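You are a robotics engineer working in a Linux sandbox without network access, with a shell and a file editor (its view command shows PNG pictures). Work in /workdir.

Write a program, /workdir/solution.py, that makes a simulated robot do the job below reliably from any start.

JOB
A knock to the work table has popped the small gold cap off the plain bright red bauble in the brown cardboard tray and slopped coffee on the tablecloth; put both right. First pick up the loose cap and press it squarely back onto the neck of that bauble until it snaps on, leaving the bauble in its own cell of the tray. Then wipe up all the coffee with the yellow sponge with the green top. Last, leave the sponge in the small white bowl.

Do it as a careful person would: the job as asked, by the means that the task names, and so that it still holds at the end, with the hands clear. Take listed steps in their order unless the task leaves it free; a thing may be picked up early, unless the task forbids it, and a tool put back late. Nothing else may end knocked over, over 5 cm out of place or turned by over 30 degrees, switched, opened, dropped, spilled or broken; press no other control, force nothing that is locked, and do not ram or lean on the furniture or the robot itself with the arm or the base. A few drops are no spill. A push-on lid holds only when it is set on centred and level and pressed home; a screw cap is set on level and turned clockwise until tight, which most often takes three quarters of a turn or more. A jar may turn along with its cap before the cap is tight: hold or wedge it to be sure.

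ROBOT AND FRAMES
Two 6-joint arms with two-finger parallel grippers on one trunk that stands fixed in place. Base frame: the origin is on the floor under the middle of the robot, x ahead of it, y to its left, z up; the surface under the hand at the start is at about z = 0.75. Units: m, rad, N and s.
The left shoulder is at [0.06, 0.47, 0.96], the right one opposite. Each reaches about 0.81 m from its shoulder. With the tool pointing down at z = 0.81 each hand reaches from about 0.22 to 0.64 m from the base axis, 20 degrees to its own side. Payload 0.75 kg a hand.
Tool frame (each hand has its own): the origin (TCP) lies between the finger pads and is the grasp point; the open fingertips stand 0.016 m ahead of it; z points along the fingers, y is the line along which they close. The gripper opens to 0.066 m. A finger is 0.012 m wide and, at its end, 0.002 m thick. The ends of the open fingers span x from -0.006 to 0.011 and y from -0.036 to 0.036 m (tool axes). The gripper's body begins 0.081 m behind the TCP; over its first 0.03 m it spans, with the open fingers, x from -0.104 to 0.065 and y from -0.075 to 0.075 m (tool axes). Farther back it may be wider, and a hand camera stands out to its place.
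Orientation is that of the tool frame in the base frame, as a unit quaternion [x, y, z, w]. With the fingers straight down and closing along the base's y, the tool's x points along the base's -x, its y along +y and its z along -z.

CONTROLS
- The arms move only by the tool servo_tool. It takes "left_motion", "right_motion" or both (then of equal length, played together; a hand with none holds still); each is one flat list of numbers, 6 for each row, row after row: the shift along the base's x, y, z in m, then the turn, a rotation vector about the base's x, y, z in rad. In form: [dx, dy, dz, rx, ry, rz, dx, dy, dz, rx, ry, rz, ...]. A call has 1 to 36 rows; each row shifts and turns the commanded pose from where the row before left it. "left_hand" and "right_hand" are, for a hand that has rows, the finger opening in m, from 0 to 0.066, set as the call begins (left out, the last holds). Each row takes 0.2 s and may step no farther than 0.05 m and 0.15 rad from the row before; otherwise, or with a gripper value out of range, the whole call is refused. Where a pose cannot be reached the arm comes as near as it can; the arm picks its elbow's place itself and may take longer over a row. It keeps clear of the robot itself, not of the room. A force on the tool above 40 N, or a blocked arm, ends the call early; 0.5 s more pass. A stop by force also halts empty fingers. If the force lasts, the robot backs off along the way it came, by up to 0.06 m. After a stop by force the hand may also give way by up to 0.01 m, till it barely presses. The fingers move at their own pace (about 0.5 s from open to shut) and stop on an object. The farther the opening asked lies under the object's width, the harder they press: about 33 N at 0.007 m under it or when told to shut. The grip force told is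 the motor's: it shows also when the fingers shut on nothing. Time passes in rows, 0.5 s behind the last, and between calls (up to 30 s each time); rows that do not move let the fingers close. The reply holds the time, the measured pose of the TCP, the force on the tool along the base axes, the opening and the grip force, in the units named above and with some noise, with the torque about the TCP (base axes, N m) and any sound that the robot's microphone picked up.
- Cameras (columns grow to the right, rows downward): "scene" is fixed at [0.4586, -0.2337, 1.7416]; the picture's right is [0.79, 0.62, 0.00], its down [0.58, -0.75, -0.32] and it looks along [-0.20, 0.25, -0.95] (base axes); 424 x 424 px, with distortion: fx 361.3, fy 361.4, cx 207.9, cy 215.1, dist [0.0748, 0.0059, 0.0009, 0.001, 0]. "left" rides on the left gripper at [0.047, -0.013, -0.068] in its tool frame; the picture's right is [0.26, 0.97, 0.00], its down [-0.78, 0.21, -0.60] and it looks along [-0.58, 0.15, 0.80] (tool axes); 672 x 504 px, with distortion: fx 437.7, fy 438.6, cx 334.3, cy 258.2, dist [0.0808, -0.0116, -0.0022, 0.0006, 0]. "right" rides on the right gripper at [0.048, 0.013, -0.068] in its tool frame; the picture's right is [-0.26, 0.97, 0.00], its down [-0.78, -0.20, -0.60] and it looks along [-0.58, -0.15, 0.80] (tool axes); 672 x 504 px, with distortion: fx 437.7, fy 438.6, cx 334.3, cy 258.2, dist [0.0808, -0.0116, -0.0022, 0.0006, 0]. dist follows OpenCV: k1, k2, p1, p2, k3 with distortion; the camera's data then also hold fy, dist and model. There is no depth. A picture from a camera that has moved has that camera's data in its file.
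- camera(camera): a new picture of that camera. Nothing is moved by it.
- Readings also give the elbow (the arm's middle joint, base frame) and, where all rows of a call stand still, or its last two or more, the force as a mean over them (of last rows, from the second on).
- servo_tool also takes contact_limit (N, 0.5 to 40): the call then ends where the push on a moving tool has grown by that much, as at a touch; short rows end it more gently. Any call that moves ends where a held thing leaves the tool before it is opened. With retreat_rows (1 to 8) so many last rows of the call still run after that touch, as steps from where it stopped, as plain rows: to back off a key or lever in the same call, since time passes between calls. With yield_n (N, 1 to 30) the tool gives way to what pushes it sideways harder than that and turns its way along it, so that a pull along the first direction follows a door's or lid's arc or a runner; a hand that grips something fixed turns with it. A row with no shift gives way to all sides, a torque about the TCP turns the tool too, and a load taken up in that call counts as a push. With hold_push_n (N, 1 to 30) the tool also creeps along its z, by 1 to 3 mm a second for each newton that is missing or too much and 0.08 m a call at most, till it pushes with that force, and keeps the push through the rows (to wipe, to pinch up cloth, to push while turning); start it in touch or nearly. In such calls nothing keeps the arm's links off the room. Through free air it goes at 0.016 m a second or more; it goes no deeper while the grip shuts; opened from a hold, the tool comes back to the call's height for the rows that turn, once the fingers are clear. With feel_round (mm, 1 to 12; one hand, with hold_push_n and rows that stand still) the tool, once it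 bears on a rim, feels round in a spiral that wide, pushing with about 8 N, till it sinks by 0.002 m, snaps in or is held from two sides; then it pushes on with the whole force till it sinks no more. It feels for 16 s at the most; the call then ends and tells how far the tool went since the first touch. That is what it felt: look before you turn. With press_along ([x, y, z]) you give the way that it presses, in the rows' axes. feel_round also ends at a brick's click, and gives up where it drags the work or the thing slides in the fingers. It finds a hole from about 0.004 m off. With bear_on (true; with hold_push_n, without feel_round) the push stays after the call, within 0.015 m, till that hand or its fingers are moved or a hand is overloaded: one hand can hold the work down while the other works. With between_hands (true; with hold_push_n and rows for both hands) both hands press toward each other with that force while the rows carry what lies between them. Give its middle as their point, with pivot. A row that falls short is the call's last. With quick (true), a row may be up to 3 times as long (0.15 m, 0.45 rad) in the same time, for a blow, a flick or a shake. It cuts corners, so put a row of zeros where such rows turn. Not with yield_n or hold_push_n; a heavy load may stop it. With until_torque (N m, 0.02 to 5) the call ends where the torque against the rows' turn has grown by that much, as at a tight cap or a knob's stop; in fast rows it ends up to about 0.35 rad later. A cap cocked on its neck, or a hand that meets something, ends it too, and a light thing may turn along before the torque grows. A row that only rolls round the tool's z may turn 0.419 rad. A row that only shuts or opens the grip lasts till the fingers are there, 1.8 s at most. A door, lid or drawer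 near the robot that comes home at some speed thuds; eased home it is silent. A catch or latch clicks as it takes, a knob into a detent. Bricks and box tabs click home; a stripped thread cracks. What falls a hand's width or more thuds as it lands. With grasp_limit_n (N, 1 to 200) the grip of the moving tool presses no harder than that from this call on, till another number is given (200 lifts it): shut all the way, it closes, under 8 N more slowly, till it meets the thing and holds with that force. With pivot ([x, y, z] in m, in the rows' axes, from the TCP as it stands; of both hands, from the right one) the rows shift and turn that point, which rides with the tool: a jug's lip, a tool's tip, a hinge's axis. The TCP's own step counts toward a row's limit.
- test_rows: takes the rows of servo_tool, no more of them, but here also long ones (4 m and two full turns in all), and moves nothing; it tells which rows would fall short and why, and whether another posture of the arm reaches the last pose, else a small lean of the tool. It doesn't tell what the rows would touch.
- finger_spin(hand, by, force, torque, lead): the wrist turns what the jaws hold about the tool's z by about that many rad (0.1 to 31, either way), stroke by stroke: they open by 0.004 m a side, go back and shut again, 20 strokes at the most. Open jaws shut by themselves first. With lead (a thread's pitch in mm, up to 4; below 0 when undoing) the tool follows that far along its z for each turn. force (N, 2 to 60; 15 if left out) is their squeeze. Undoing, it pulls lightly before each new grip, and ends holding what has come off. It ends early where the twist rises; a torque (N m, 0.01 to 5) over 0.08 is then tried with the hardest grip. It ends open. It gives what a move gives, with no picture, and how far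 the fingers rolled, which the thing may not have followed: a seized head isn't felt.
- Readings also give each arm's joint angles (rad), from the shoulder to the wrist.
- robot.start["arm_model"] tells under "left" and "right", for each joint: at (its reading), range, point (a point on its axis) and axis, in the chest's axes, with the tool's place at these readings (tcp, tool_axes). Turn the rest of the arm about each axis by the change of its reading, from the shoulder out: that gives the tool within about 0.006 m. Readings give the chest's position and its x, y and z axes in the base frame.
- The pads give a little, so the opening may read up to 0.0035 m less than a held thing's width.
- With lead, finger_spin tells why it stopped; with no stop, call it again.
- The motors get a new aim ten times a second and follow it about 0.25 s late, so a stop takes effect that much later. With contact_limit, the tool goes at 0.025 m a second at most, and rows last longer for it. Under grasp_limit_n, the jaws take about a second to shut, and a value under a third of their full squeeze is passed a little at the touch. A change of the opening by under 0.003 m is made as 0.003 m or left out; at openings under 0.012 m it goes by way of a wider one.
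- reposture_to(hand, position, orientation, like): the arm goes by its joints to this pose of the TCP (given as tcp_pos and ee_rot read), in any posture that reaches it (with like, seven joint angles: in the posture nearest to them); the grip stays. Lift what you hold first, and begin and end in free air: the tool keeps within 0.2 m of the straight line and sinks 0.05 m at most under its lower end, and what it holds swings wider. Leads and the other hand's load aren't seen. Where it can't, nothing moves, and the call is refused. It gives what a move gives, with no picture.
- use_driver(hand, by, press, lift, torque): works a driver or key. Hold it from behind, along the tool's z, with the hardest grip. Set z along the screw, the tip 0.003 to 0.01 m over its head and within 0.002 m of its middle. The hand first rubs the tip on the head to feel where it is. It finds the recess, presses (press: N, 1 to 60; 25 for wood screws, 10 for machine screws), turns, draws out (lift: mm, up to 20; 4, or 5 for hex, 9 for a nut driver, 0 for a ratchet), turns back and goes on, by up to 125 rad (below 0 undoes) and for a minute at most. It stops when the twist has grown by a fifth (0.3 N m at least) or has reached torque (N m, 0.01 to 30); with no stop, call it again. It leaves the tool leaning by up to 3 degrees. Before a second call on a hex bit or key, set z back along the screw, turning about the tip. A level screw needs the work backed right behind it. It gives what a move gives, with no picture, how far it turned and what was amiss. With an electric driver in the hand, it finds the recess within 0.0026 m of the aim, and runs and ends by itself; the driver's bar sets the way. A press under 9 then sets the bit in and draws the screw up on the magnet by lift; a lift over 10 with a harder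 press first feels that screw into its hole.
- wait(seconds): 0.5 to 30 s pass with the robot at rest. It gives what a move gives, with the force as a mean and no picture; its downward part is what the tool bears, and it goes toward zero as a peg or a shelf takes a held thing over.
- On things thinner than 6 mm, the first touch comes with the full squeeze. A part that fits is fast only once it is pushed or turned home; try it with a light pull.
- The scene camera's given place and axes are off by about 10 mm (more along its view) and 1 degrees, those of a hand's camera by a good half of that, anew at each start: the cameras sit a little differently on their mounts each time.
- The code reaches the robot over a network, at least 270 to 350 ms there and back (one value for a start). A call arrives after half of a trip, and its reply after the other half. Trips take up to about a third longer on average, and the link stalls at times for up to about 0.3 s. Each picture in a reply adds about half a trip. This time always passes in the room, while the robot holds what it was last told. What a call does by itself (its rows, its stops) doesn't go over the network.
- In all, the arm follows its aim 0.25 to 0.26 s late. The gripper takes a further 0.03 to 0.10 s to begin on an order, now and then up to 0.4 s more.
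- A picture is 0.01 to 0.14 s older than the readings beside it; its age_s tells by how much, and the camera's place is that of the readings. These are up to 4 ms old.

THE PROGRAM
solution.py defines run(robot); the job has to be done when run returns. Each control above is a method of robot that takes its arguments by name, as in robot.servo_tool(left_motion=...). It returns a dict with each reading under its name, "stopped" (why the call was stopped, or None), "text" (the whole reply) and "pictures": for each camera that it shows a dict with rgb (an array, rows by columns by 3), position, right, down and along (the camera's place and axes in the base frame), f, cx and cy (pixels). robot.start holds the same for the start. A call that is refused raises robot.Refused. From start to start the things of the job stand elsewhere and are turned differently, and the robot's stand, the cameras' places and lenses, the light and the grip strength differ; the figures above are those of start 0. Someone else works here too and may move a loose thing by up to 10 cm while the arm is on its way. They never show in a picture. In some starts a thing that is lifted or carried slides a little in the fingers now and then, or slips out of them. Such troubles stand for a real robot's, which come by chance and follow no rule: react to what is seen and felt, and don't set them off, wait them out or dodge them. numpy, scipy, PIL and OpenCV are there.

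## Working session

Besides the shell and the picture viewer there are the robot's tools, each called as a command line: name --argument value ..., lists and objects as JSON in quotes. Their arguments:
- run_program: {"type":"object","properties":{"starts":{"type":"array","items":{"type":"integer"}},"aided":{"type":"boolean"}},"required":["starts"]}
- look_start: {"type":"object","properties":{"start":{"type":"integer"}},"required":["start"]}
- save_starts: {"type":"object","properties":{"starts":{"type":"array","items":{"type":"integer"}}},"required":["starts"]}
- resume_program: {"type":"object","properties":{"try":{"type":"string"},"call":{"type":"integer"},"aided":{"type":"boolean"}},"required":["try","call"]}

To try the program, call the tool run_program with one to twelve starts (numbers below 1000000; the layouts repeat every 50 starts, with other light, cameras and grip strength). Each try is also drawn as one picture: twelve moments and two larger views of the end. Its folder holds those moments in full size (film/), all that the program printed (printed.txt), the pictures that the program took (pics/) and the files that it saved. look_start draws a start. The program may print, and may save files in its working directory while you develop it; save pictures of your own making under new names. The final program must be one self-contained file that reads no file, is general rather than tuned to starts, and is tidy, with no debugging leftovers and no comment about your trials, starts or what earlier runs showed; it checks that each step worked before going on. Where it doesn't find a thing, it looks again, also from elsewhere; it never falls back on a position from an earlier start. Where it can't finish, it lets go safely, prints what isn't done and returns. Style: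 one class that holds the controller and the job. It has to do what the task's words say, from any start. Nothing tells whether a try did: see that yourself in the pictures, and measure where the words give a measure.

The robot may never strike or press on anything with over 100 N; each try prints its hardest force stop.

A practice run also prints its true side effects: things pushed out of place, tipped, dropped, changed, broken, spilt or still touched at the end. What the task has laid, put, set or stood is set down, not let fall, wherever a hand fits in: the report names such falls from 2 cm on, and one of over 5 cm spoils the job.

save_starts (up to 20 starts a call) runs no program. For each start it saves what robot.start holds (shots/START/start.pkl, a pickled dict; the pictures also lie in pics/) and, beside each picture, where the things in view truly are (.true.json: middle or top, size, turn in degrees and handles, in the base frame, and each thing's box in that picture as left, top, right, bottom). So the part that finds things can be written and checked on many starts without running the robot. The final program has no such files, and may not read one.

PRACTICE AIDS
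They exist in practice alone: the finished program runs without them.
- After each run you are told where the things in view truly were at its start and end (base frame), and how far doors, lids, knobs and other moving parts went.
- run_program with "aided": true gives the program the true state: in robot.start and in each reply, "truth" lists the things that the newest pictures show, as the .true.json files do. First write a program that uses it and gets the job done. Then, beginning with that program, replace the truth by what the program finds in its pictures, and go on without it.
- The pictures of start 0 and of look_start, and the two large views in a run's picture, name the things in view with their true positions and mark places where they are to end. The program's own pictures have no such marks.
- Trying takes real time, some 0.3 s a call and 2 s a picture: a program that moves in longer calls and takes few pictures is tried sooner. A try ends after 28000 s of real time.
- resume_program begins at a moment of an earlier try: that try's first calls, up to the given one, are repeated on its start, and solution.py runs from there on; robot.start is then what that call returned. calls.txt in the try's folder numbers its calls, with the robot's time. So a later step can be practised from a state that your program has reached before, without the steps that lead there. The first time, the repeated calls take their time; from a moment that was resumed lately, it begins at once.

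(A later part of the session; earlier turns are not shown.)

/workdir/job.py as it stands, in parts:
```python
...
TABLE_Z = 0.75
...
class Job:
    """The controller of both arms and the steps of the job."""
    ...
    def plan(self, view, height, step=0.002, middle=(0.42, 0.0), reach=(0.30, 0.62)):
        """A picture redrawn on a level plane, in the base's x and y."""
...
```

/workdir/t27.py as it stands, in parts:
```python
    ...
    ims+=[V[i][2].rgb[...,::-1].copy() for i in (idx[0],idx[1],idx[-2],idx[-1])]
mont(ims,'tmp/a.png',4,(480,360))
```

run_program --starts '[217,225,226,227,228,229,230,231]'

```text
start 217: the program ran to its end; ended at 320 s after 146 calls; force stops 0; side effects: none; picture: runs/046_start217/film.png
truly, at the start (base frame, m): plain bauble middle [0.374, 0.278, 0.786], turned -90.0 degrees; sponge middle [0.305, -0.235, 0.766]; weighing bowl middle [0.46, -0.25, 0.774], turned -90.0 degrees; bauble cap middle [0.374, 0.134, 0.823], turned -90.0 degrees; bauble cap middle [0.374, 0.206, 0.823], turned -90.0 degrees; bauble cap middle [0.374, 0.062, 0.823], turned -90.0 degrees; bauble cap middle [0.446, 0.134, 0.823], turned -90.0 degrees; bauble cap middle [0.446, 0.206, 0.823], turned -90.0 degrees; plain bauble middle [0.374, 0.134, 0.786], turned -90.0 degrees; plain bauble middle [0.374, 0.206, 0.786], turned -90.0 degrees; plain bauble middle [0.374, 0.062, 0.786], turned -90.0 degrees; plain bauble middle [0.446, 0.134, 0.786], turned -90.0 degrees; bauble cap middle [0.446, 0.278, 0.823], turned -90.0 degrees; plain bauble middle [0.446, 0.206, 0.786], turned -90.0 degrees; bauble tray middle [0.41, 0.17, 0.764], turned -90.0 degrees; bauble cap middle [0.29, 0.02, 0.759], turned -90.0 degrees
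truly, at the end (base frame, m): plain bauble middle [0.373, 0.279, 0.786], turned -90.0 degrees; sponge middle [0.471, -0.244, 0.8]; weighing bowl middle [0.46, -0.25, 0.774], turned -90.0 degrees; bauble cap middle [0.373, 0.28, 0.823], turned -91.0 degrees; bauble cap middle [0.446, 0.278, 0.823], turned -90.0 degrees; bauble cap middle [0.374, 0.206, 0.823], turned -90.0 degrees; plain bauble middle [0.446, 0.278, 0.786], turned -90.0 degrees; plain bauble middle [0.374, 0.206, 0.786], turned -90.0 degrees; rubber stamp middle [0.54, -0.39, 0.789], turned -90.0 degrees; bauble cap middle [0.446, 0.206, 0.823], turned -90.0 degrees; white print blank middle [0.545, 0.46, 0.751], turned -90.0 degrees; gift card middle [0.545, -0.51, 0.75], turned -90.0 degrees; cash box key middle [0.52, -0.723, 0.79], turned to 0.0 degrees (shut 0.0, open 90.0); plain bauble middle [0.446, 0.206, 0.786], turned -90.0 degrees; bauble cap middle [0.374, 0.134, 0.823], turned -90.0 degrees
truly, parts that move: kitchen scale tare button slides from 0 (shut) to 2 (open) mm: -0 at the start, -0 to -0 on the way, -0 at the end; turntable switch slides from 0 (shut) to 14 (open) mm: 0 at the start, 0 to 0 on the way, 0 at the end; turntable plate turns from 0 (shut) to 360 (open) degrees: 0 at the start, 0 to 0 on the way, 0 at the end; cash box key turns from 0 (shut) to 90 (open) degrees: 0 at the start, 0 to 0 on the way, 0 at the end; cash box lid turns from 0 (shut) to 105 (open) degrees: -0 at the start, -0 to -0 on the way, -0 at the end
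Done: the cap is on, the coffee is wiped up and the sponge is in the bowl.

start 225: the program ran to its end; ended at 473 s after 193 calls; force stops 0; side effects: none; picture: runs/046_start225/film.png
truly, at the start (base frame, m): plain bauble middle [0.424, 0.328, 0.786], turned -90.0 degrees; sponge middle [0.334, -0.227, 0.766]; weighing bowl middle [0.472, -0.325, 0.774], turned -65.0 degrees; bauble cap middle [0.424, 0.112, 0.823], turned -90.0 degrees; bauble cap middle [0.424, 0.184, 0.823], turned -90.0 degrees; bauble cap middle [0.424, 0.256, 0.823], turned -90.0 degrees; plain bauble middle [0.424, 0.112, 0.786], turned -90.0 degrees; bauble cap middle [0.34, 0.07, 0.759], turned -90.0 degrees; plain bauble middle [0.424, 0.184, 0.786], turned -90.0 degrees; bauble cap middle [0.496, 0.184, 0.823], turned -90.0 degrees; plain bauble middle [0.424, 0.256, 0.786], turned -90.0 degrees; bauble cap middle [0.496, 0.256, 0.823], turned -90.0 degrees; plain bauble middle [0.496, 0.184, 0.786], turned -90.0 degrees; bauble tray middle [0.46, 0.22, 0.764], turned -90.0 degrees; plain bauble middle [0.496, 0.256, 0.786], turned -90.0 degrees; bauble cap middle [0.496, 0.328, 0.823], turned -90.0 degrees
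truly, at the end (base frame, m): plain bauble middle [0.424, 0.327, 0.786], turned -90.0 degrees; sponge middle [0.487, -0.321, 0.806]; weighing bowl middle [0.478, -0.323, 0.774], turned -65.0 degrees; bauble cap middle [0.424, 0.326, 0.823], turned -90.0 degrees; bauble cap middle [0.496, 0.328, 0.823], turned -90.0 degrees; bauble cap middle [0.424, 0.256, 0.823], turned -90.0 degrees; plain bauble middle [0.496, 0.328, 0.786], turned -90.0 degrees; plain bauble middle [0.424, 0.256, 0.786], turned -90.0 degrees; bauble cap middle [0.496, 0.256, 0.823], turned -90.0 degrees; bauble cap middle [0.424, 0.184, 0.823], turned -90.0 degrees; plain bauble middle [0.496, 0.256, 0.786], turned -90.0 degrees; cash box key middle [0.57, -0.673, 0.79], turned to 0.0 degrees (shut 0.0, open 90.0)
truly, parts that move: turntable switch slides from 0 (shut) to 14 (open) mm: 0 at the start, 0 to 0 on the way, 0 at the end; kitchen scale tare button slides from 0 (shut) to 2 (open) mm: -0 at the start, -0 to -0 on the way, -0 at the end; turntable plate turns from 0 (shut) to 360 (open) degrees: 0 at the start, 0 to 0 on the way, 0 at the end; cash box lid turns from 0 (shut) to 105 (open) degrees: -0 at the start, -0 to -0 on the way, -0 at the end; cash box key turns from 0 (shut) to 90 (open) degrees: 0 at the start, 0 to 0 on the way, 0 at the end
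Done: the cap is on, the coffee is wiped up and the sponge is in the bowl.

start 226: the program ran to its end; ended at 390 s after 187 calls; force stops 0; side effects: sponge is still touched; picture: runs/046_start226/film.png
truly, at the start (base frame, m): plain bauble middle [0.374, 0.278, 0.786], turned -90.0 degrees; sponge middle [0.339, -0.309, 0.766]; weighing bowl middle [0.441, -0.372, 0.774], turned -89.0 degrees; bauble cap middle [0.374, 0.134, 0.823], turned -90.0 degrees; bauble cap middle [0.374, 0.062, 0.823], turned -90.0 degrees; bauble cap middle [0.374, 0.206, 0.823], turned -90.0 degrees; bauble cap middle [0.446, 0.134, 0.823], turned -90.0 degrees; plain bauble middle [0.374, 0.134, 0.786], turned -90.0 degrees; bauble cap middle [0.446, 0.206, 0.823], turned -90.0 degrees; plain bauble middle [0.374, 0.062, 0.786], turned -90.0 degrees; plain bauble middle [0.374, 0.206, 0.786], turned -90.0 degrees; plain bauble middle [0.446, 0.134, 0.786], turned -90.0 degrees; bauble cap middle [0.446, 0.278, 0.823], turned -90.0 degrees; plain bauble middle [0.446, 0.206, 0.786], turned -90.0 degrees; bauble tray middle [0.41, 0.17, 0.764], turned -90.0 degrees; bauble cap middle [0.29, 0.02, 0.759], turned -90.0 degrees
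truly, at the end (base frame, m): plain bauble middle [0.373, 0.279, 0.786], turned -90.0 degrees; sponge middle [0.251, -0.5, 1.022]; weighing bowl middle [0.448, -0.371, 0.774], turned -89.0 degrees; bauble cap middle [0.372, 0.28, 0.823], turned -89.0 degrees; bauble cap middle [0.446, 0.278, 0.823], turned -90.0 degrees; bauble cap middle [0.374, 0.206, 0.823], turned -90.0 degrees; plain bauble middle [0.446, 0.278, 0.786], turned -90.0 degrees; rubber stamp middle [0.54, -0.39, 0.789], turned -90.0 degrees; gift card middle [0.545, -0.51, 0.75], turned -90.0 degrees; plain bauble middle [0.374, 0.206, 0.786], turned -90.0 degrees; white print blank middle [0.545, 0.46, 0.751], turned -90.0 degrees; bauble cap middle [0.446, 0.206, 0.823], turned -90.0 degrees; cash box key middle [0.52, -0.723, 0.79], turned to 0.0 degrees (shut 0.0, open 90.0); plain bauble middle [0.446, 0.206, 0.786], turned -90.0 degrees; engraver switch middle [0.634, 0.287, 0.95], slid to 0.0 (shut 0.0, open 0.014)
truly, parts that move: kitchen scale tare button slides from 0 (shut) to 2 (open) mm: -0 at the start, -0 to -0 on the way, -0 at the end; turntable switch slides from 0 (shut) to 14 (open) mm: 0 at the start, 0 to 0 on the way, 0 at the end; engraver switch slides from 0 (shut) to 14 (open) mm: 0 at the start, 0 to 0 on the way, 0 at the end; turntable plate turns from 0 (shut) to 360 (open) degrees: 0 at the start, 0 to 0 on the way, 0 at the end; cash box lid turns from 0 (shut) to 105 (open) degrees: -0 at the start, -0 to -0 on the way, -0 at the end; heat press switch slides from 0 (shut) to 14 (open) mm: 0 at the start, 0 to 0 on the way, 0 at the end; cash box key turns from 0 (shut) to 90 (open) degrees: 0 at the start, 0 to 0 on the way, 0 at the end
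Not done: the sponge is not in the bowl (the sponge was not found)

start 227: the program ran to its end; ended at 357 s after 168 calls; force stops 0; side effects: none; picture: runs/046_start227/film.png
truly, at the start (base frame, m): plain bauble middle [0.374, 0.228, 0.786], turned -90.0 degrees; sponge middle [0.357, -0.318, 0.766]; weighing bowl middle [0.46, -0.3, 0.774], turned -90.0 degrees; bauble cap middle [0.374, 0.156, 0.823], turned -90.0 degrees; bauble cap middle [0.374, 0.084, 0.823], turned -90.0 degrees; bauble cap middle [0.374, 0.012, 0.823], turned -90.0 degrees; bauble cap middle [0.446, 0.156, 0.823], turned -90.0 degrees; bauble cap middle [0.446, 0.084, 0.823], turned -90.0 degrees; plain bauble middle [0.374, 0.156, 0.786], turned -90.0 degrees; plain bauble middle [0.374, 0.084, 0.786], turned -90.0 degrees; bauble cap middle [0.446, 0.228, 0.823], turned -90.0 degrees; plain bauble middle [0.374, 0.012, 0.786], turned -90.0 degrees; plain bauble middle [0.446, 0.156, 0.786], turned -90.0 degrees; plain bauble middle [0.446, 0.084, 0.786], turned -90.0 degrees; bauble tray middle [0.41, 0.12, 0.764], turned -90.0 degrees; plain bauble middle [0.446, 0.228, 0.786], turned -90.0 degrees
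truly, at the end (base frame, m): plain bauble middle [0.373, 0.229, 0.786], turned -90.0 degrees; sponge middle [0.474, -0.293, 0.807]; weighing bowl middle [0.483, -0.29, 0.774], turned -91.0 degrees; bauble cap middle [0.371, 0.23, 0.823], turned -90.0 degrees; rubber stamp middle [0.54, -0.44, 0.789], turned -90.0 degrees; bauble cap middle [0.446, 0.228, 0.823], turned -90.0 degrees; gift card middle [0.545, -0.56, 0.75], turned -90.0 degrees; plain bauble middle [0.446, 0.228, 0.786], turned -90.0 degrees; white print blank middle [0.545, 0.41, 0.751], turned -90.0 degrees; bauble cap middle [0.374, 0.156, 0.823], turned -90.0 degrees
truly, parts that move: kitchen scale tare button slides from 0 (shut) to 2 (open) mm: -0 at the start, -0 to -0 on the way, -0 at the end; turntable switch slides from 0 (shut) to 14 (open) mm: 0 at the start, 0 to 0 on the way, 0 at the end; turntable plate turns from 0 (shut) to 360 (open) degrees: 0 at the start, 0 to 0 on the way, 0 at the end
Done: the cap is on, the coffee is wiped up and the sponge is in the bowl.

start 228: the program ran to its end; ended at 248 s after 103 calls; force stops 0; side effects: none; picture: runs/046_start228/film.png
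truly, at the start (base frame, m): plain bauble middle [0.374, 0.328, 0.786], turned -90.0 degrees; sponge middle [0.272, -0.285, 0.766]; weighing bowl middle [0.406, -0.265, 0.774], turned 9.0 degrees; bauble cap middle [0.374, 0.112, 0.823], turned -90.0 degrees; bauble cap middle [0.374, 0.184, 0.823], turned -90.0 degrees; bauble cap middle [0.374, 0.256, 0.823], turned -90.0 degrees; plain bauble middle [0.374, 0.112, 0.786], turned -90.0 degrees; plain bauble middle [0.374, 0.184, 0.786], turned -90.0 degrees; bauble cap middle [0.446, 0.184, 0.823], turned -90.0 degrees; kitchen scale tare button middle [0.539, -0.105, 0.769], slid to -0.0 (shut 0.0, open 0.002); bauble cap middle [0.29, 0.07, 0.759], turned -90.0 degrees; plain bauble middle [0.374, 0.256, 0.786], turned -90.0 degrees; bauble cap middle [0.446, 0.256, 0.823], turned -90.0 degrees; plain bauble middle [0.446, 0.184, 0.786], turned -90.0 degrees; bauble tray middle [0.41, 0.22, 0.764], turned -90.0 degrees; plain bauble middle [0.446, 0.256, 0.786], turned -90.0 degrees
truly, at the end (base frame, m): plain bauble middle [0.374, 0.328, 0.786], turned -90.0 degrees; sponge middle [0.416, -0.258, 0.801]; weighing bowl middle [0.406, -0.265, 0.774], turned 9.0 degrees; bauble cap middle [0.374, 0.328, 0.823], turned -90.0 degrees; bauble cap middle [0.446, 0.328, 0.823], turned -90.0 degrees; bauble cap middle [0.374, 0.256, 0.823], turned -90.0 degrees; plain bauble middle [0.446, 0.328, 0.786], turned -90.0 degrees; plain bauble middle [0.374, 0.256, 0.786], turned -90.0 degrees; bauble cap middle [0.446, 0.256, 0.823], turned -90.0 degrees; plain bauble middle [0.446, 0.256, 0.786], turned -90.0 degrees; bauble cap middle [0.374, 0.184, 0.823], turned -90.0 degrees; cash box key middle [0.52,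 -0.673, 0.79], turned to 0.0 degrees (shut 0.0, open 90.0); white print blank middle [0.545, 0.51, 0.751], turned -90.0 degrees; gift card middle [0.545, -0.46, 0.75], turned -90.0 degrees; engraver switch middle [0.634, 0.337, 0.95], slid to 0.0 (shut 0.0, open 0.014); rubber stamp middle [0.54, -0.34, 0.789], turned -90.0 degrees
truly, parts that move: kitchen scale tare button slides from 0 (shut) to 2 (open) mm: -0 at the start, -0 to -0 on the way, -0 at the end; engraver switch slides from 0 (shut) to 14 (open) mm: 0 at the start, 0 to 0 on the way, 0 at the end; turntable switch slides from 0 (shut) to 14 (open) mm: 0 at the start, 0 to 0 on the way, 0 at the end; turntable plate turns from 0 (shut) to 360 (open) degrees: 0 at the start, 0 to 0 on the way, 0 at the end; cash box lid turns from 0 (shut) to 105 (open) degrees: -0 at the start, -0 to -0 on the way, -0 at the end; cash box key turns from 0 (shut) to 90 (open) degrees: 0 at the start, 0 to 0 on the way, 0 at the end
Done: the cap is on, the coffee is wiped up and the sponge is in the bowl.

start 229: the program ran to its end; ended at 378 s after 179 calls; force stops 0; side effects: none; picture: runs/046_start229/film.png
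truly, at the start (base frame, m): plain bauble middle [0.424, 0.328, 0.786], turned -90.0 degrees; sponge middle [0.335, -0.302, 0.766]; weighing bowl middle [0.487, -0.306, 0.774], turned -144.0 degrees; bauble cap middle [0.424, 0.112, 0.823], turned -90.0 degrees; bauble cap middle [0.424, 0.184, 0.823], turned -90.0 degrees; bauble cap middle [0.424, 0.256, 0.823], turned -90.0 degrees; plain bauble middle [0.424, 0.112, 0.786], turned -90.0 degrees; plain bauble middle [0.424, 0.184, 0.786], turned -90.0 degrees; bauble cap middle [0.496, 0.184, 0.823], turned -90.0 degrees; bauble cap middle [0.34, 0.07, 0.759], turned -90.0 degrees; plain bauble middle [0.424, 0.256, 0.786], turned -90.0 degrees; bauble cap middle [0.496, 0.256, 0.823], turned -90.0 degrees; plain bauble middle [0.496, 0.184, 0.786], turned -90.0 degrees; kitchen scale tare button middle [0.589, -0.105, 0.769], slid to -0.0 (shut 0.0, open 0.002); bauble tray middle [0.46, 0.22, 0.764], turned -90.0 degrees; plain bauble middle [0.496, 0.256, 0.786], turned -90.0 degrees
truly, at the end (base frame, m): plain bauble middle [0.423, 0.328, 0.786], turned -90.0 degrees; sponge middle [0.496, -0.303, 0.801]; weighing bowl middle [0.487, -0.306, 0.774], turned -144.0 degrees; bauble cap middle [0.421, 0.328, 0.823], turned -63.0 degrees; bauble cap middle [0.496, 0.328, 0.823], turned -90.0 degrees; bauble cap middle [0.424, 0.256, 0.823], turned -90.0 degrees; plain bauble middle [0.496, 0.328, 0.786], turned -90.0 degrees; plain bauble middle [0.424, 0.256, 0.786], turned -90.0 degrees; bauble cap middle [0.496, 0.256, 0.823], turned -90.0 degrees; bauble cap middle [0.424, 0.184, 0.823], turned -90.0 degrees; plain bauble middle [0.496, 0.256, 0.786], turned -90.0 degrees; cash box key middle [0.57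, -0.673, 0.79], turned to 0.0 degrees (shut 0.0, open 90.0)
truly, parts that move: kitchen scale tare button slides from 0 (shut) to 2 (open) mm: -0 at the start, -0 to -0 on the way, -0 at the end; turntable switch slides from 0 (shut) to 14 (open) mm: 0 at the start, 0 to 0 on the way, 0 at the end; turntable plate turns from 0 (shut) to 360 (open) degrees: 0 at the start, 0 to 0 on the way, 0 at the end; cash box lid turns from 0 (shut) to 105 (open) degrees: -0 at the start, -0 to -0 on the way, -0 at the end; cash box key turns from 0 (shut) to 90 (open) degrees: 0 at the start, 0 to 0 on the way, 0 at the end
Done: the cap is on, the coffee is wiped up and the sponge is in the bowl.

start 230: the program ran to its end; ended at 306 s after 134 calls; force stops 0; side effects: none; picture: runs/046_start230/film.png
truly, at the start (base frame, m): plain bauble middle [0.374, 0.278, 0.786], turned -90.0 degrees; sponge middle [0.263, -0.237, 0.766]; weighing bowl middle [0.459, -0.277, 0.774], turned -24.0 degrees; bauble cap middle [0.374, 0.134, 0.823], turned -90.0 degrees; bauble cap middle [0.374, 0.206, 0.823], turned -90.0 degrees; bauble cap middle [0.374, 0.062, 0.823], turned -90.0 degrees; bauble cap middle [0.446, 0.134, 0.823], turned -90.0 degrees; bauble cap middle [0.446, 0.206, 0.823], turned -90.0 degrees; plain bauble middle [0.374, 0.134, 0.786], turned -90.0 degrees; plain bauble middle [0.374, 0.206, 0.786], turned -90.0 degrees; plain bauble middle [0.374, 0.062, 0.786], turned -90.0 degrees; bauble cap middle [0.446, 0.278, 0.823], turned -90.0 degrees; plain bauble middle [0.446, 0.134, 0.786], turned -90.0 degrees; plain bauble middle [0.446, 0.206, 0.786], turned -90.0 degrees; bauble tray middle [0.41, 0.17, 0.764], turned -90.0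 degrees; plain bauble middle [0.446, 0.278, 0.786], turned -90.0 degrees
truly, at the end (base frame, m): plain bauble middle [0.37, 0.28, 0.786], turned -83.0 degrees; sponge middle [0.47, -0.271, 0.8]; weighing bowl middle [0.459, -0.277, 0.774], turned -24.0 degrees; bauble cap middle [0.374, 0.279, 0.823], turned -88.0 degrees; bauble cap middle [0.446, 0.278, 0.823], turned -90.0 degrees; bauble cap middle [0.374, 0.206, 0.823], turned -90.0 degrees; plain bauble middle [0.446, 0.278, 0.786], turned -90.0 degrees; rubber stamp middle [0.54, -0.39, 0.789], turned -90.0 degrees; gift card middle [0.545, -0.51, 0.75], turned -90.0 degrees; plain bauble middle [0.374, 0.206, 0.786], turned -90.0 degrees; white print blank middle [0.545, 0.46, 0.751], turned -90.0 degrees; bauble cap middle [0.446, 0.206, 0.823], turned -90.0 degrees; plain bauble middle [0.446, 0.206, 0.786], turned -90.0 degrees
truly, parts that move: kitchen scale tare button slides from 0 (shut) to 2 (open) mm: -0 at the start, -0 to -0 on the way, -0 at the end; turntable switch slides from 0 (shut) to 14 (open) mm: 0 at the start, 0 to 0 on the way, 0 at the end; turntable plate turns from 0 (shut) to 360 (open) degrees: 0 at the start, 0 to 0 on the way, 0 at the end; cash box lid turns from 0 (shut) to 105 (open) degrees: -0 at the start, -0 to -0 on the way, -0 at the end
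Done: the cap is on, the coffee is wiped up and the sponge is in the bowl.

start 231: the program ran to its end; ended at 257 s after 108 calls; force stops 0; side effects: none; picture: runs/046_start231/film.png
truly, at the start (base frame, m): plain bauble middle [0.374, 0.278, 0.786], turned -90.0 degrees; sponge middle [0.297, -0.286, 0.766]; weighing bowl middle [0.456, -0.283, 0.774], turned -7.0 degrees; bauble cap middle [0.374, 0.134, 0.823], turned -90.0 degrees; bauble cap middle [0.374, 0.062, 0.823], turned -90.0 degrees; bauble cap middle [0.374, 0.206, 0.823], turned -90.0 degrees; bauble cap middle [0.446, 0.134, 0.823], turned -90.0 degrees; plain bauble middle [0.374, 0.134, 0.786], turned -90.0 degrees; bauble cap middle [0.446, 0.206, 0.823], turned -90.0 degrees; plain bauble middle [0.374, 0.062, 0.786], turned -90.0 degrees; plain bauble middle [0.374, 0.206, 0.786], turned -90.0 degrees; plain bauble middle [0.446, 0.134, 0.786], turned -90.0 degrees; plain bauble middle [0.446, 0.206, 0.786], turned -90.0 degrees; bauble cap middle [0.446, 0.278, 0.823], turned -90.0 degrees; bauble tray middle [0.41, 0.17, 0.764], turned -90.0 degrees; bauble cap middle [0.29, 0.02, 0.759], turned -90.0 degrees
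truly, at the end (base frame, m): plain bauble middle [0.374, 0.278, 0.786], turned -90.0 degrees; sponge middle [0.466, -0.278, 0.801]; weighing bowl middle [0.456, -0.283, 0.774], turned -7.0 degrees; bauble cap middle [0.373, 0.278, 0.823], turned -92.0 degrees; bauble cap middle [0.446, 0.278, 0.823], turned -90.0 degrees; bauble cap middle [0.374, 0.206, 0.823], turned -90.0 degrees; plain bauble middle [0.446, 0.278, 0.786], turned -90.0 degrees; rubber stamp middle [0.54, -0.39, 0.789], turned -90.0 degrees; plain bauble middle [0.374, 0.206, 0.786], turned -90.0 degrees; bauble cap middle [0.446, 0.206, 0.823], turned -90.0 degrees; white print blank middle [0.545, 0.46, 0.751], turned -90.0 degrees; gift card middle [0.545, -0.51, 0.75], turned -90.0 degrees; cash box key middle [0.52, -0.723, 0.79], turned to 0.0 degrees (shut 0.0, open 90.0); plain bauble middle [0.446, 0.206, 0.786], turned -90.0 degrees; engraver switch middle [0.634, 0.287, 0.95], slid to 0.0 (shut 0.0, open 0.014); bauble cap middle [0.374, 0.134, 0.823], turned -90.0 degrees
truly, parts that move: kitchen scale tare button slides from 0 (shut) to 2 (open) mm: -0 at the start, -0 to -0 on the way, -0 at the end; engraver switch slides from 0 (shut) to 14 (open) mm: 0 at the start, 0 to 0 on the way, 0 at the end; turntable switch slides from 0 (shut) to 14 (open) mm: 0 at the start, 0 to 0 on the way, 0 at the end; turntable plate turns from 0 (shut) to 360 (open) degrees: 0 at the start, 0 to 0 on the way, 0 at the end; cash box lid turns from 0 (shut) to 105 (open) degrees: -0 at the start, -0 to -0 on the way, -0 at the end; cash box key turns from 0 (shut) to 90 (open) degrees: 0 at the start, 0 to 0 on the way, 0 at the end
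Done: the cap is on, the coffee is wiped up and the sponge is in the bowl.
```

```bash
cd /workdir; for s in 226 227 225; do echo "=== $s"; sed -n '/> wipe/,$p' runs/046_start$s/log.txt | grep -v 'find_vertical\|spot_' | sed -n '/> put_sponge/,$p' | sed 's/F \[[^]]*\]//; s/q \[[^]]*\]//; s/  */ /g' | cut -c1-130 | head -34; done
```

```text
=== 226
t227 > put_sponge [ 439.8 -371.7 799. ]
t230 . r [ 437.9 -371.8 806.8] w 32.7 g 9 
t232 . r [ 438.4 -372. 807.1] w 65.5 g 0 
t235 . r [ 419.5 -376.6 819.3] w 65.5 g 0 
t237 . r [ 419.5 -377. 819.4] w 46.9 g 2 
t240 . r [ 438.2 -373.8 822.2] w 46.9 g 3 
t240 > leave_sponge (right)
t242 . r [ 438.4 -373.8 822.3] w 66.0 g 0 
t245 . r [ 438.8 -373.6 857.6] w 66.0 g 0 
t245 look 34 right []
t245 > sponge_in_bowl (right)
t248 . r [ 418. -377.9 901.4] w 66.0 g 0 
t248 look 35 right []
t248 find_sponge {centre=[ 455.3 -369.6 827.7] way=[969.3 244.1 30.5] up=[-30.7 -3. 999.5]}
t248 sponge_in_bowl False
t248 > take_sponge (right)
t250 . r [ 418.1 -377.8 901.5] w 66.0 g 0 
t254 . r [ 252.2 -501.8 1038. ] w 66.0 g 0 
t254 look 36 scene 
t259 . r [ 430.2 -371.2 891.5] w 66.0 g 0 
t259 look 37 right []
t259 locate (view {centre=[ 454.1 -369.2 831. ] way=[970.1 242.5 0. ] length=0.09368 width=0.0636 score=-0.0007897})
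t259 find_sponge {centre=[ 455.5 -369.3 827.8] way=[969.2 244.9 26.8] up=[-26.2 -5.7 999.6]}
t262 . r [ 453.2 -368.3 866.1] w 66.0 g 0 
t262 look 38 right []
t262 find_sponge {centre=[ 456.1 -368.9 827.7] way=[970.1 242.6 5.9] up=[ -6.5 1.5 1000. ]}
t265 . r [ 456.5 -368.7 841.1] w 66.0 g 0 
t265 look 39 right []
t265 find_sponge {centre=[ 456. -369. 827.7] way=[969.5 244.7 13.5] up=[-12.8 -4.5 999.9]}
t268 . r [ 456. -369.7 831.8] w 66.0 g 0 
t270 . r [ 456.3 -369.3 831.7] w 66.0 g 0 
t272 . r [ 455.7 -369.2 818.7] w 66.0 g 0 
t272 look 40 right []
t272 dents [ 0.1 -0.3]
=== 227
t211 > put_sponge [ 459.2 -301.4 801. ]
t214 . r [ 457.3 -303.3 810. ] w 31.6 g 10 
t216 . r [ 457.7 -303.1 810.3] w 65.8 g 0 
t219 . r [ 441. -310.1 821.1] w 65.8 g 0 
t221 . r [ 440.6 -309.5 821.4] w 44.1 g 3 
t224 . r [ 458.2 -301. 824.8] w 45.2 g 3 
t224 > leave_sponge (right)
t226 . r [ 458.3 -301.1 824.9] w 66.1 g 0 
t229 . r [ 457.9 -301. 859.3] w 66.1 g 0 
t229 look 31 right []
t229 > sponge_in_bowl (right)
t232 . r [ 437.9 -311.5 902.1] w 66.1 g 0 
t232 look 32 right []
t232 find_sponge {centre=[ 471.7 -293.6 828.8] way=[918.4 395.3 15. ] up=[ -1.7 -33.9 999.4]}
t232 sponge_in_bowl False
t232 > take_sponge (right)
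t235 . r [ 438. -310.8 902.3] w 66.1 g 0 
t239 . r [ 251. -501.5 1037.4] w 66.1 g 0 
t239 look 33 scene 
t244 . r [ 443.5 -317.5 890.9] w 66.1 g 0 
t244 look 34 right []
t244 locate (view {centre=[ 471.2 -294.1 831. ] way=[919.1 393.9 0. ] length=0.09444 width=0.06398 score=-0.001636})
t244 find_sponge {centre=[ 472. -294. 828.2] way=[917.6 397.2 15.4] up=[ -2.2 -33.6 999.4]}
t248 . r [ 473.8 -293.8 866.3] w 66.1 g 0 
t250 . r [ 472.7 -294.7 867.4] w 66.1 g 0 
t250 look 35 right []
t250 find_sponge {centre=[ 472.7 -294.5 829.3] way=[919.2 393.7 -2.6] up=[ 9.7 -16.1 999.8]}
t252 . r [ 472. -295. 840.6] w 66.1 g 0 
t252 look 36 right []
t252 find_sponge {centre=[ 473. -294.3 828.8] way=[920.2 391.5 -5.7] up=[ 11.3 -12.1 999.9]}
t255 . r [ 474. -294.5 832.3] w 66.1 g 0 
t257 . r [ 473.5 -294.5 832.6] w 66.1 g 0 
t260 . r [ 472.9 -293.3 822.6] w 66.1 g 0 
t260 look 37 right []
=== 225
t447 > put_sponge [ 471.5 -323.8 799. ]
t450 . r [ 471. -326. 807.9] w 32.3 g 10 
t452 . r [ 471.5 -325.8 808.3] w 65.9 g 0 
t455 . r [ 453.2 -330. 823.8] w 65.9 g 0 
t457 . r [ 453.5 -329.9 823.9] w 45.6 g 3 
t460 . r [ 473.5 -324. 823.9] w 45.4 g 2 
t460 > leave_sponge (right)
t461 . r [ 473.6 -323.8 824. ] w 65.4 g 0 
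t464 . r [ 473.5 -325. 860.2] w 65.4 g 0 
t464 look 53 right []
t464 > sponge_in_bowl (right)
t467 . r [ 450.1 -333.4 902. ] w 65.4 g 0 
t467 look 54 right []
t467 find_sponge {centre=[ 483.1 -321.6 819.7] way=[898.7 309.8 310.3] up=[-295.1 -96. 950.6]}
t472 . r [ 249.3 -502.6 1038.7] w 65.4 g 0 
t472 look 55 scene 
t472 sponge_in_bowl True
```

```bash
cd /workdir && for s in 226 227; do echo "=== $s"; sed -n '/> put_sponge/,$p' runs/046_start$s/log.txt | grep -v 'find_vertical\|spot_\|   \.' | sed 's/  */ /g' | cut -c1-120 | sed -n '16,48p' | grep -v 'look .* scene'; done; grep -c . runs/046_start225/log.txt; grep -E 'dents|has_sponge|> wipe|TOUCH|> take|> press|stains' runs/046_start225/log.txt | cut -c1-70 | tr '\n' ';'
```

```text
=== 226
t265 find_sponge {centre=[ 456. -369. 827.7] way=[969.5 244.7 13.5] up=[-12.8 -4.5 999.9]}
t272 look 40 right []
t272 dents [ 0.1 -0.3]
t275 look 41 right []
t275 dents [1.4 0.9]
t279 look 42 right []
t279 find_sponge {centre=[ 456.2 -368.9 827.7] way=[970.2 241.8 11.7] up=[-11.1 -3.8 999.9]}
t282 look 43 right []
t282 find_sponge {centre=[ 456.1 -369.1 827.8] way=[970.2 242. 15.8] up=[-14.8 -5.9 999.9]}
t288 look 44 right []
t288 dents [ 0. -1.8]
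t291 look 45 right []
t291 dents [1.2 1. ]
t294 look 46 right []
t294 find_sponge {centre=[ 455.6 -369.3 827.8] way=[970. 242. 23.1] up=[-21.7 -8.5 999.7]}
t297 look 47 right []
t297 find_sponge {centre=[ 455.7 -369.2 828.1] way=[969.9 242.3 22.7] up=[-21.4 -7.9 999.7]}
t304 look 48 right []
t304 dents [ 0.1 -1.3]
t308 look 49 right []
t308 dents [1.3 0.6]
t312 look 50 right []
t312 find_sponge {centre=[ 455.2 -368.5 844. ] way=[964.9 260.7 32.1] up=[-48.7 57.4 997.2]}
t314 look 51 right []
t314 find_sponge {centre=[ 454.4 -367.4 858.5] way=[958.6 281.1 45.6] up=[-66.8 66.1 995.6]}
t322 look 52 right []
t322 dents [0.1 0. ]
t324 look 53 right []
t324 dents [6.5 0.9]
t328 look 54 right []
t328 find_sponge {centre=[ 450.8 -366.3 874.2] way=[935.2 345.1 78.9] up=[-113. 79.6 990.4]}
t331 look 55 right []
t331 find_sponge {centre=[ 448.6 -363.5 888.6] way=[927.9 362.8 86. ] up=[-138.6 121.5 982.9]}
=== 227
t252 find_sponge {centre=[ 473. -294.3 828.8] way=[920.2 391.5 -5.7] up=[ 11.3 -12.1 999.9]}
t260 look 37 right []
t260 dents [ 1.4 -11.6]
t263 look 38 right []
t263 find_sponge {centre=[ 473.1 -293.2 828.8] way=[926.9 375.2 4.7] up=[ 4. -22.5 999.7]}
t266 look 39 right []
t266 find_sponge {centre=[ 473.2 -293. 828.8] way=[927. 375.1 5.1] up=[ 2.4 -19.6 999.8]}
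t272 look 40 right []
t272 dents [-0. 0.3]
t274 look 41 right []
t274 dents [0.1 2.4]
t278 look 42 right []
t278 find_sponge {centre=[ 475.7 -293.9 835.4] way=[930.3 364.7 -38.6] up=[-31.4 184.1 982.4]}
t282 look 43 right []
t282 find_sponge {centre=[ 478.5 -292.1 840.5] way=[947.1 313. -71.5] up=[-64. 402.3 913.3]}
t282 straddle False
t285 look 44 right []
t285 locate (view {centre=[ 478.6 -313.5 831. ] way=[974.4 224.9 0. ] length=0.09119 width=0.06331 score=-0.001809})
t285 find_sponge {centre=[ 481. -313.6 826.6] way=[973.8 226.1 -25.2] up=[ 27.6 -7.5 999.6]}
t288 look 45 right []
t288 find_sponge {centre=[ 483.3 -314.9 829. ] way=[974.8 216.9 -51.8] up=[ 51.8 5.4 998.6]}
t291 look 46 right []
t291 find_sponge {centre=[ 483.9 -315.1 829.5] way=[975. 216.7 -49.8] up=[ 50.8 0.9 998.7]}
t296 look 47 right []
t296 dents [ 3.2 -0. ]
t300 look 48 right []
t300 find_sponge {centre=[ 484. -316.1 829.3] way=[980.1 191.3 -53. ] up=[ 54.1 -0.4 998.5]}
t302 look 49 right []
t302 find_sponge {centre=[ 484. -316.2 829.4] way=[980.1 191.7 -52.2] up=[ 53.3 -0.4 998.6]}
t308 look 50 right []
t308 dents [0. 0.3]
t311 look 51 right []
t311 dents [0.1 0. ]
311
t10 > take_cap (left);t75 TOUCH False off [0.5 0.4 0.1] aim [-1.2 -0.1 35. ] held [-0.7  0. ;t95 TOUCH False off [ 0.6 -1.1 -0.5] aim [-0.9 -0.5 35. ] held [-0.6  ;t122 TOUCH True off [ 0.1  0.6 -3.6] aim [-1.6 -1.7 35. ] held [-0.6  ;t122 > press (left [   0.    0. 6000.]);t124 > press (left [    0.     0. 10000.]);t125 > press (left [0. 0. 0.]);t178 > take_sponge (right);t202 dents [ 3.  -0.1];t215 dents [-0.   1.6];t233 dents [-0.  0.];t236 dents [ 0.1 -0.1];t243 has_sponge True;t243 > wipe (right . . [ 9. -1.  0.]);t288 spot_stains ({centre=[472.6   4.  750. ] way=[ 707.1 -707.1    0.;t288 has_sponge True;t288 > take_sponge (right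);t288 has_sponge True;t288 > wipe (right . . [ 9. -1.  0.]);t326 spot_stains ({centre=[472.6   4.  750. ] way=[ 707.1 -707.1    0.;t326 has_sponge True;t326 > take_sponge (right);t326 has_sponge True;t326 > wipe (right . . [ 9. -1.  0.]);t363 spot_stains ({centre=[472.1   4.5 750. ] way=[1000.    0.    0.] ;t363 has_sponge True;t363 > take_sponge (right);t363 has_sponge True;t363 > wipe (right . . [ 9. -1.  0.]);t400 spot_stains ({centre=[472.6   4.  750. ] way=[ 707.1 -707.1    0.;t400 has_sponge True;t400 > take_sponge (right);t400 has_sponge True;t400 > wipe (right . . [ 9. -1.  0.]);t438 spot_stains ();t438 has_sponge True;t438 > take_sponge (right);t438 has_sponge True;t447 has_sponge True;
```

```bash
cd /workdir && grep -E 'spot_stains|spot_coffee|scene_shift' runs/046_start225/log.txt | sed 's/way=\[[^]]*\]//g; s/  */ /g' | cut -c1-170; sed -n '/t288 > wipe/,/t326 spot_stains/p' runs/046_start225/log.txt | grep '   \.' | sed 's/q \[[^]]*\]//; s/  */ /g' | cut -c1-200; python - <<'E'
import pickle,numpy as np,cv2
from job import *
J=Job.__new__(Job)
V=pickle.load(open('runs/046_start225/views.pkl','rb'))
ims=[]
for c,t,v in V:
    if c=='scene' and (t<12 or 280<t<440):
        p=J.plan(v,TABLE_Z,0.0008,(0.44,-0.02),(0.09,0.09))
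        im=np.clip(np.dstack([p.blue,p.green,p.red])*230,0,255).astype(np.uint8)[::-1,::-1].copy(); cv2.putText(im,'t%d'%t,(4,16),0,.5,(0,0,255),1); ims.append(im)
cv2.imwrite('tmp/a.png',np.hstack(ims[:6]))
E
```

```text
t163 scene_shift [13.6 2.7 -0. ]
t163 > locate (right spot_coffee coffee)
t163 spot_coffee ({centre=[451. -47. 750.] length=0.088 width=0.08 score=0.6186})
t171 spot_coffee ({centre=[460. -48. 750.] length=0.09 width=0.082 score=0.6204} {centre=[497. 148. 750.] length=0.142 width=0.108 score=0.4661})
t178 spot_coffee ({centre=[451. -47. 750.] length=0.088 width=0.08 score=0.619})
t178 scene_shift [ 9. -1. 0.]
t288 spot_stains ({centre=[472.6 4. 750. ] length=0.009071 width=0.004828 score=0.09986})
t326 spot_stains ({centre=[472.6 4. 750. ] length=0.009071 width=0.004828 score=0.098})
t363 spot_stains ({centre=[472.1 4.5 750. ] length=0.008 width=0.004 score=0.09964})
t400 spot_stains ({centre=[472.6 4. 750. ] length=0.009071 width=0.004828 score=0.1023})
t438 spot_stains ()
t297 . r [446.4 -36.7 770.1] F [5. 4.8 1.8] w 32.3 g 10 
t299 . r [452.9 -37.6 764.3] F [15.4 18.3 -1.5] w 32.3 g 9 
t303 . r [452.8 -36.4 757.7] F [-8.1 -7.5 -1.5] w 32.3 g 9 
t308 . r [449.3 -33.9 755. ] F [19. 26.5 -2.6] w 32.5 g 10 
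t312 . r [454.3 -36. 756.6] F [10.3 15.2 -1.3] w 32.3 g 10 
t316 . r [451.9 -37. 755.3] F [-4.7 -2.4 -2.4] w 32.5 g 10 
t319 . r [454.4 -40.5 790.9] F [-8.6 -9.9 -2.9] w 32.3 g 10 
t326 . r [ 347.9 -504.2 894.4] F [-5.4 1.1 3.4] w 32.3 g 10 
```

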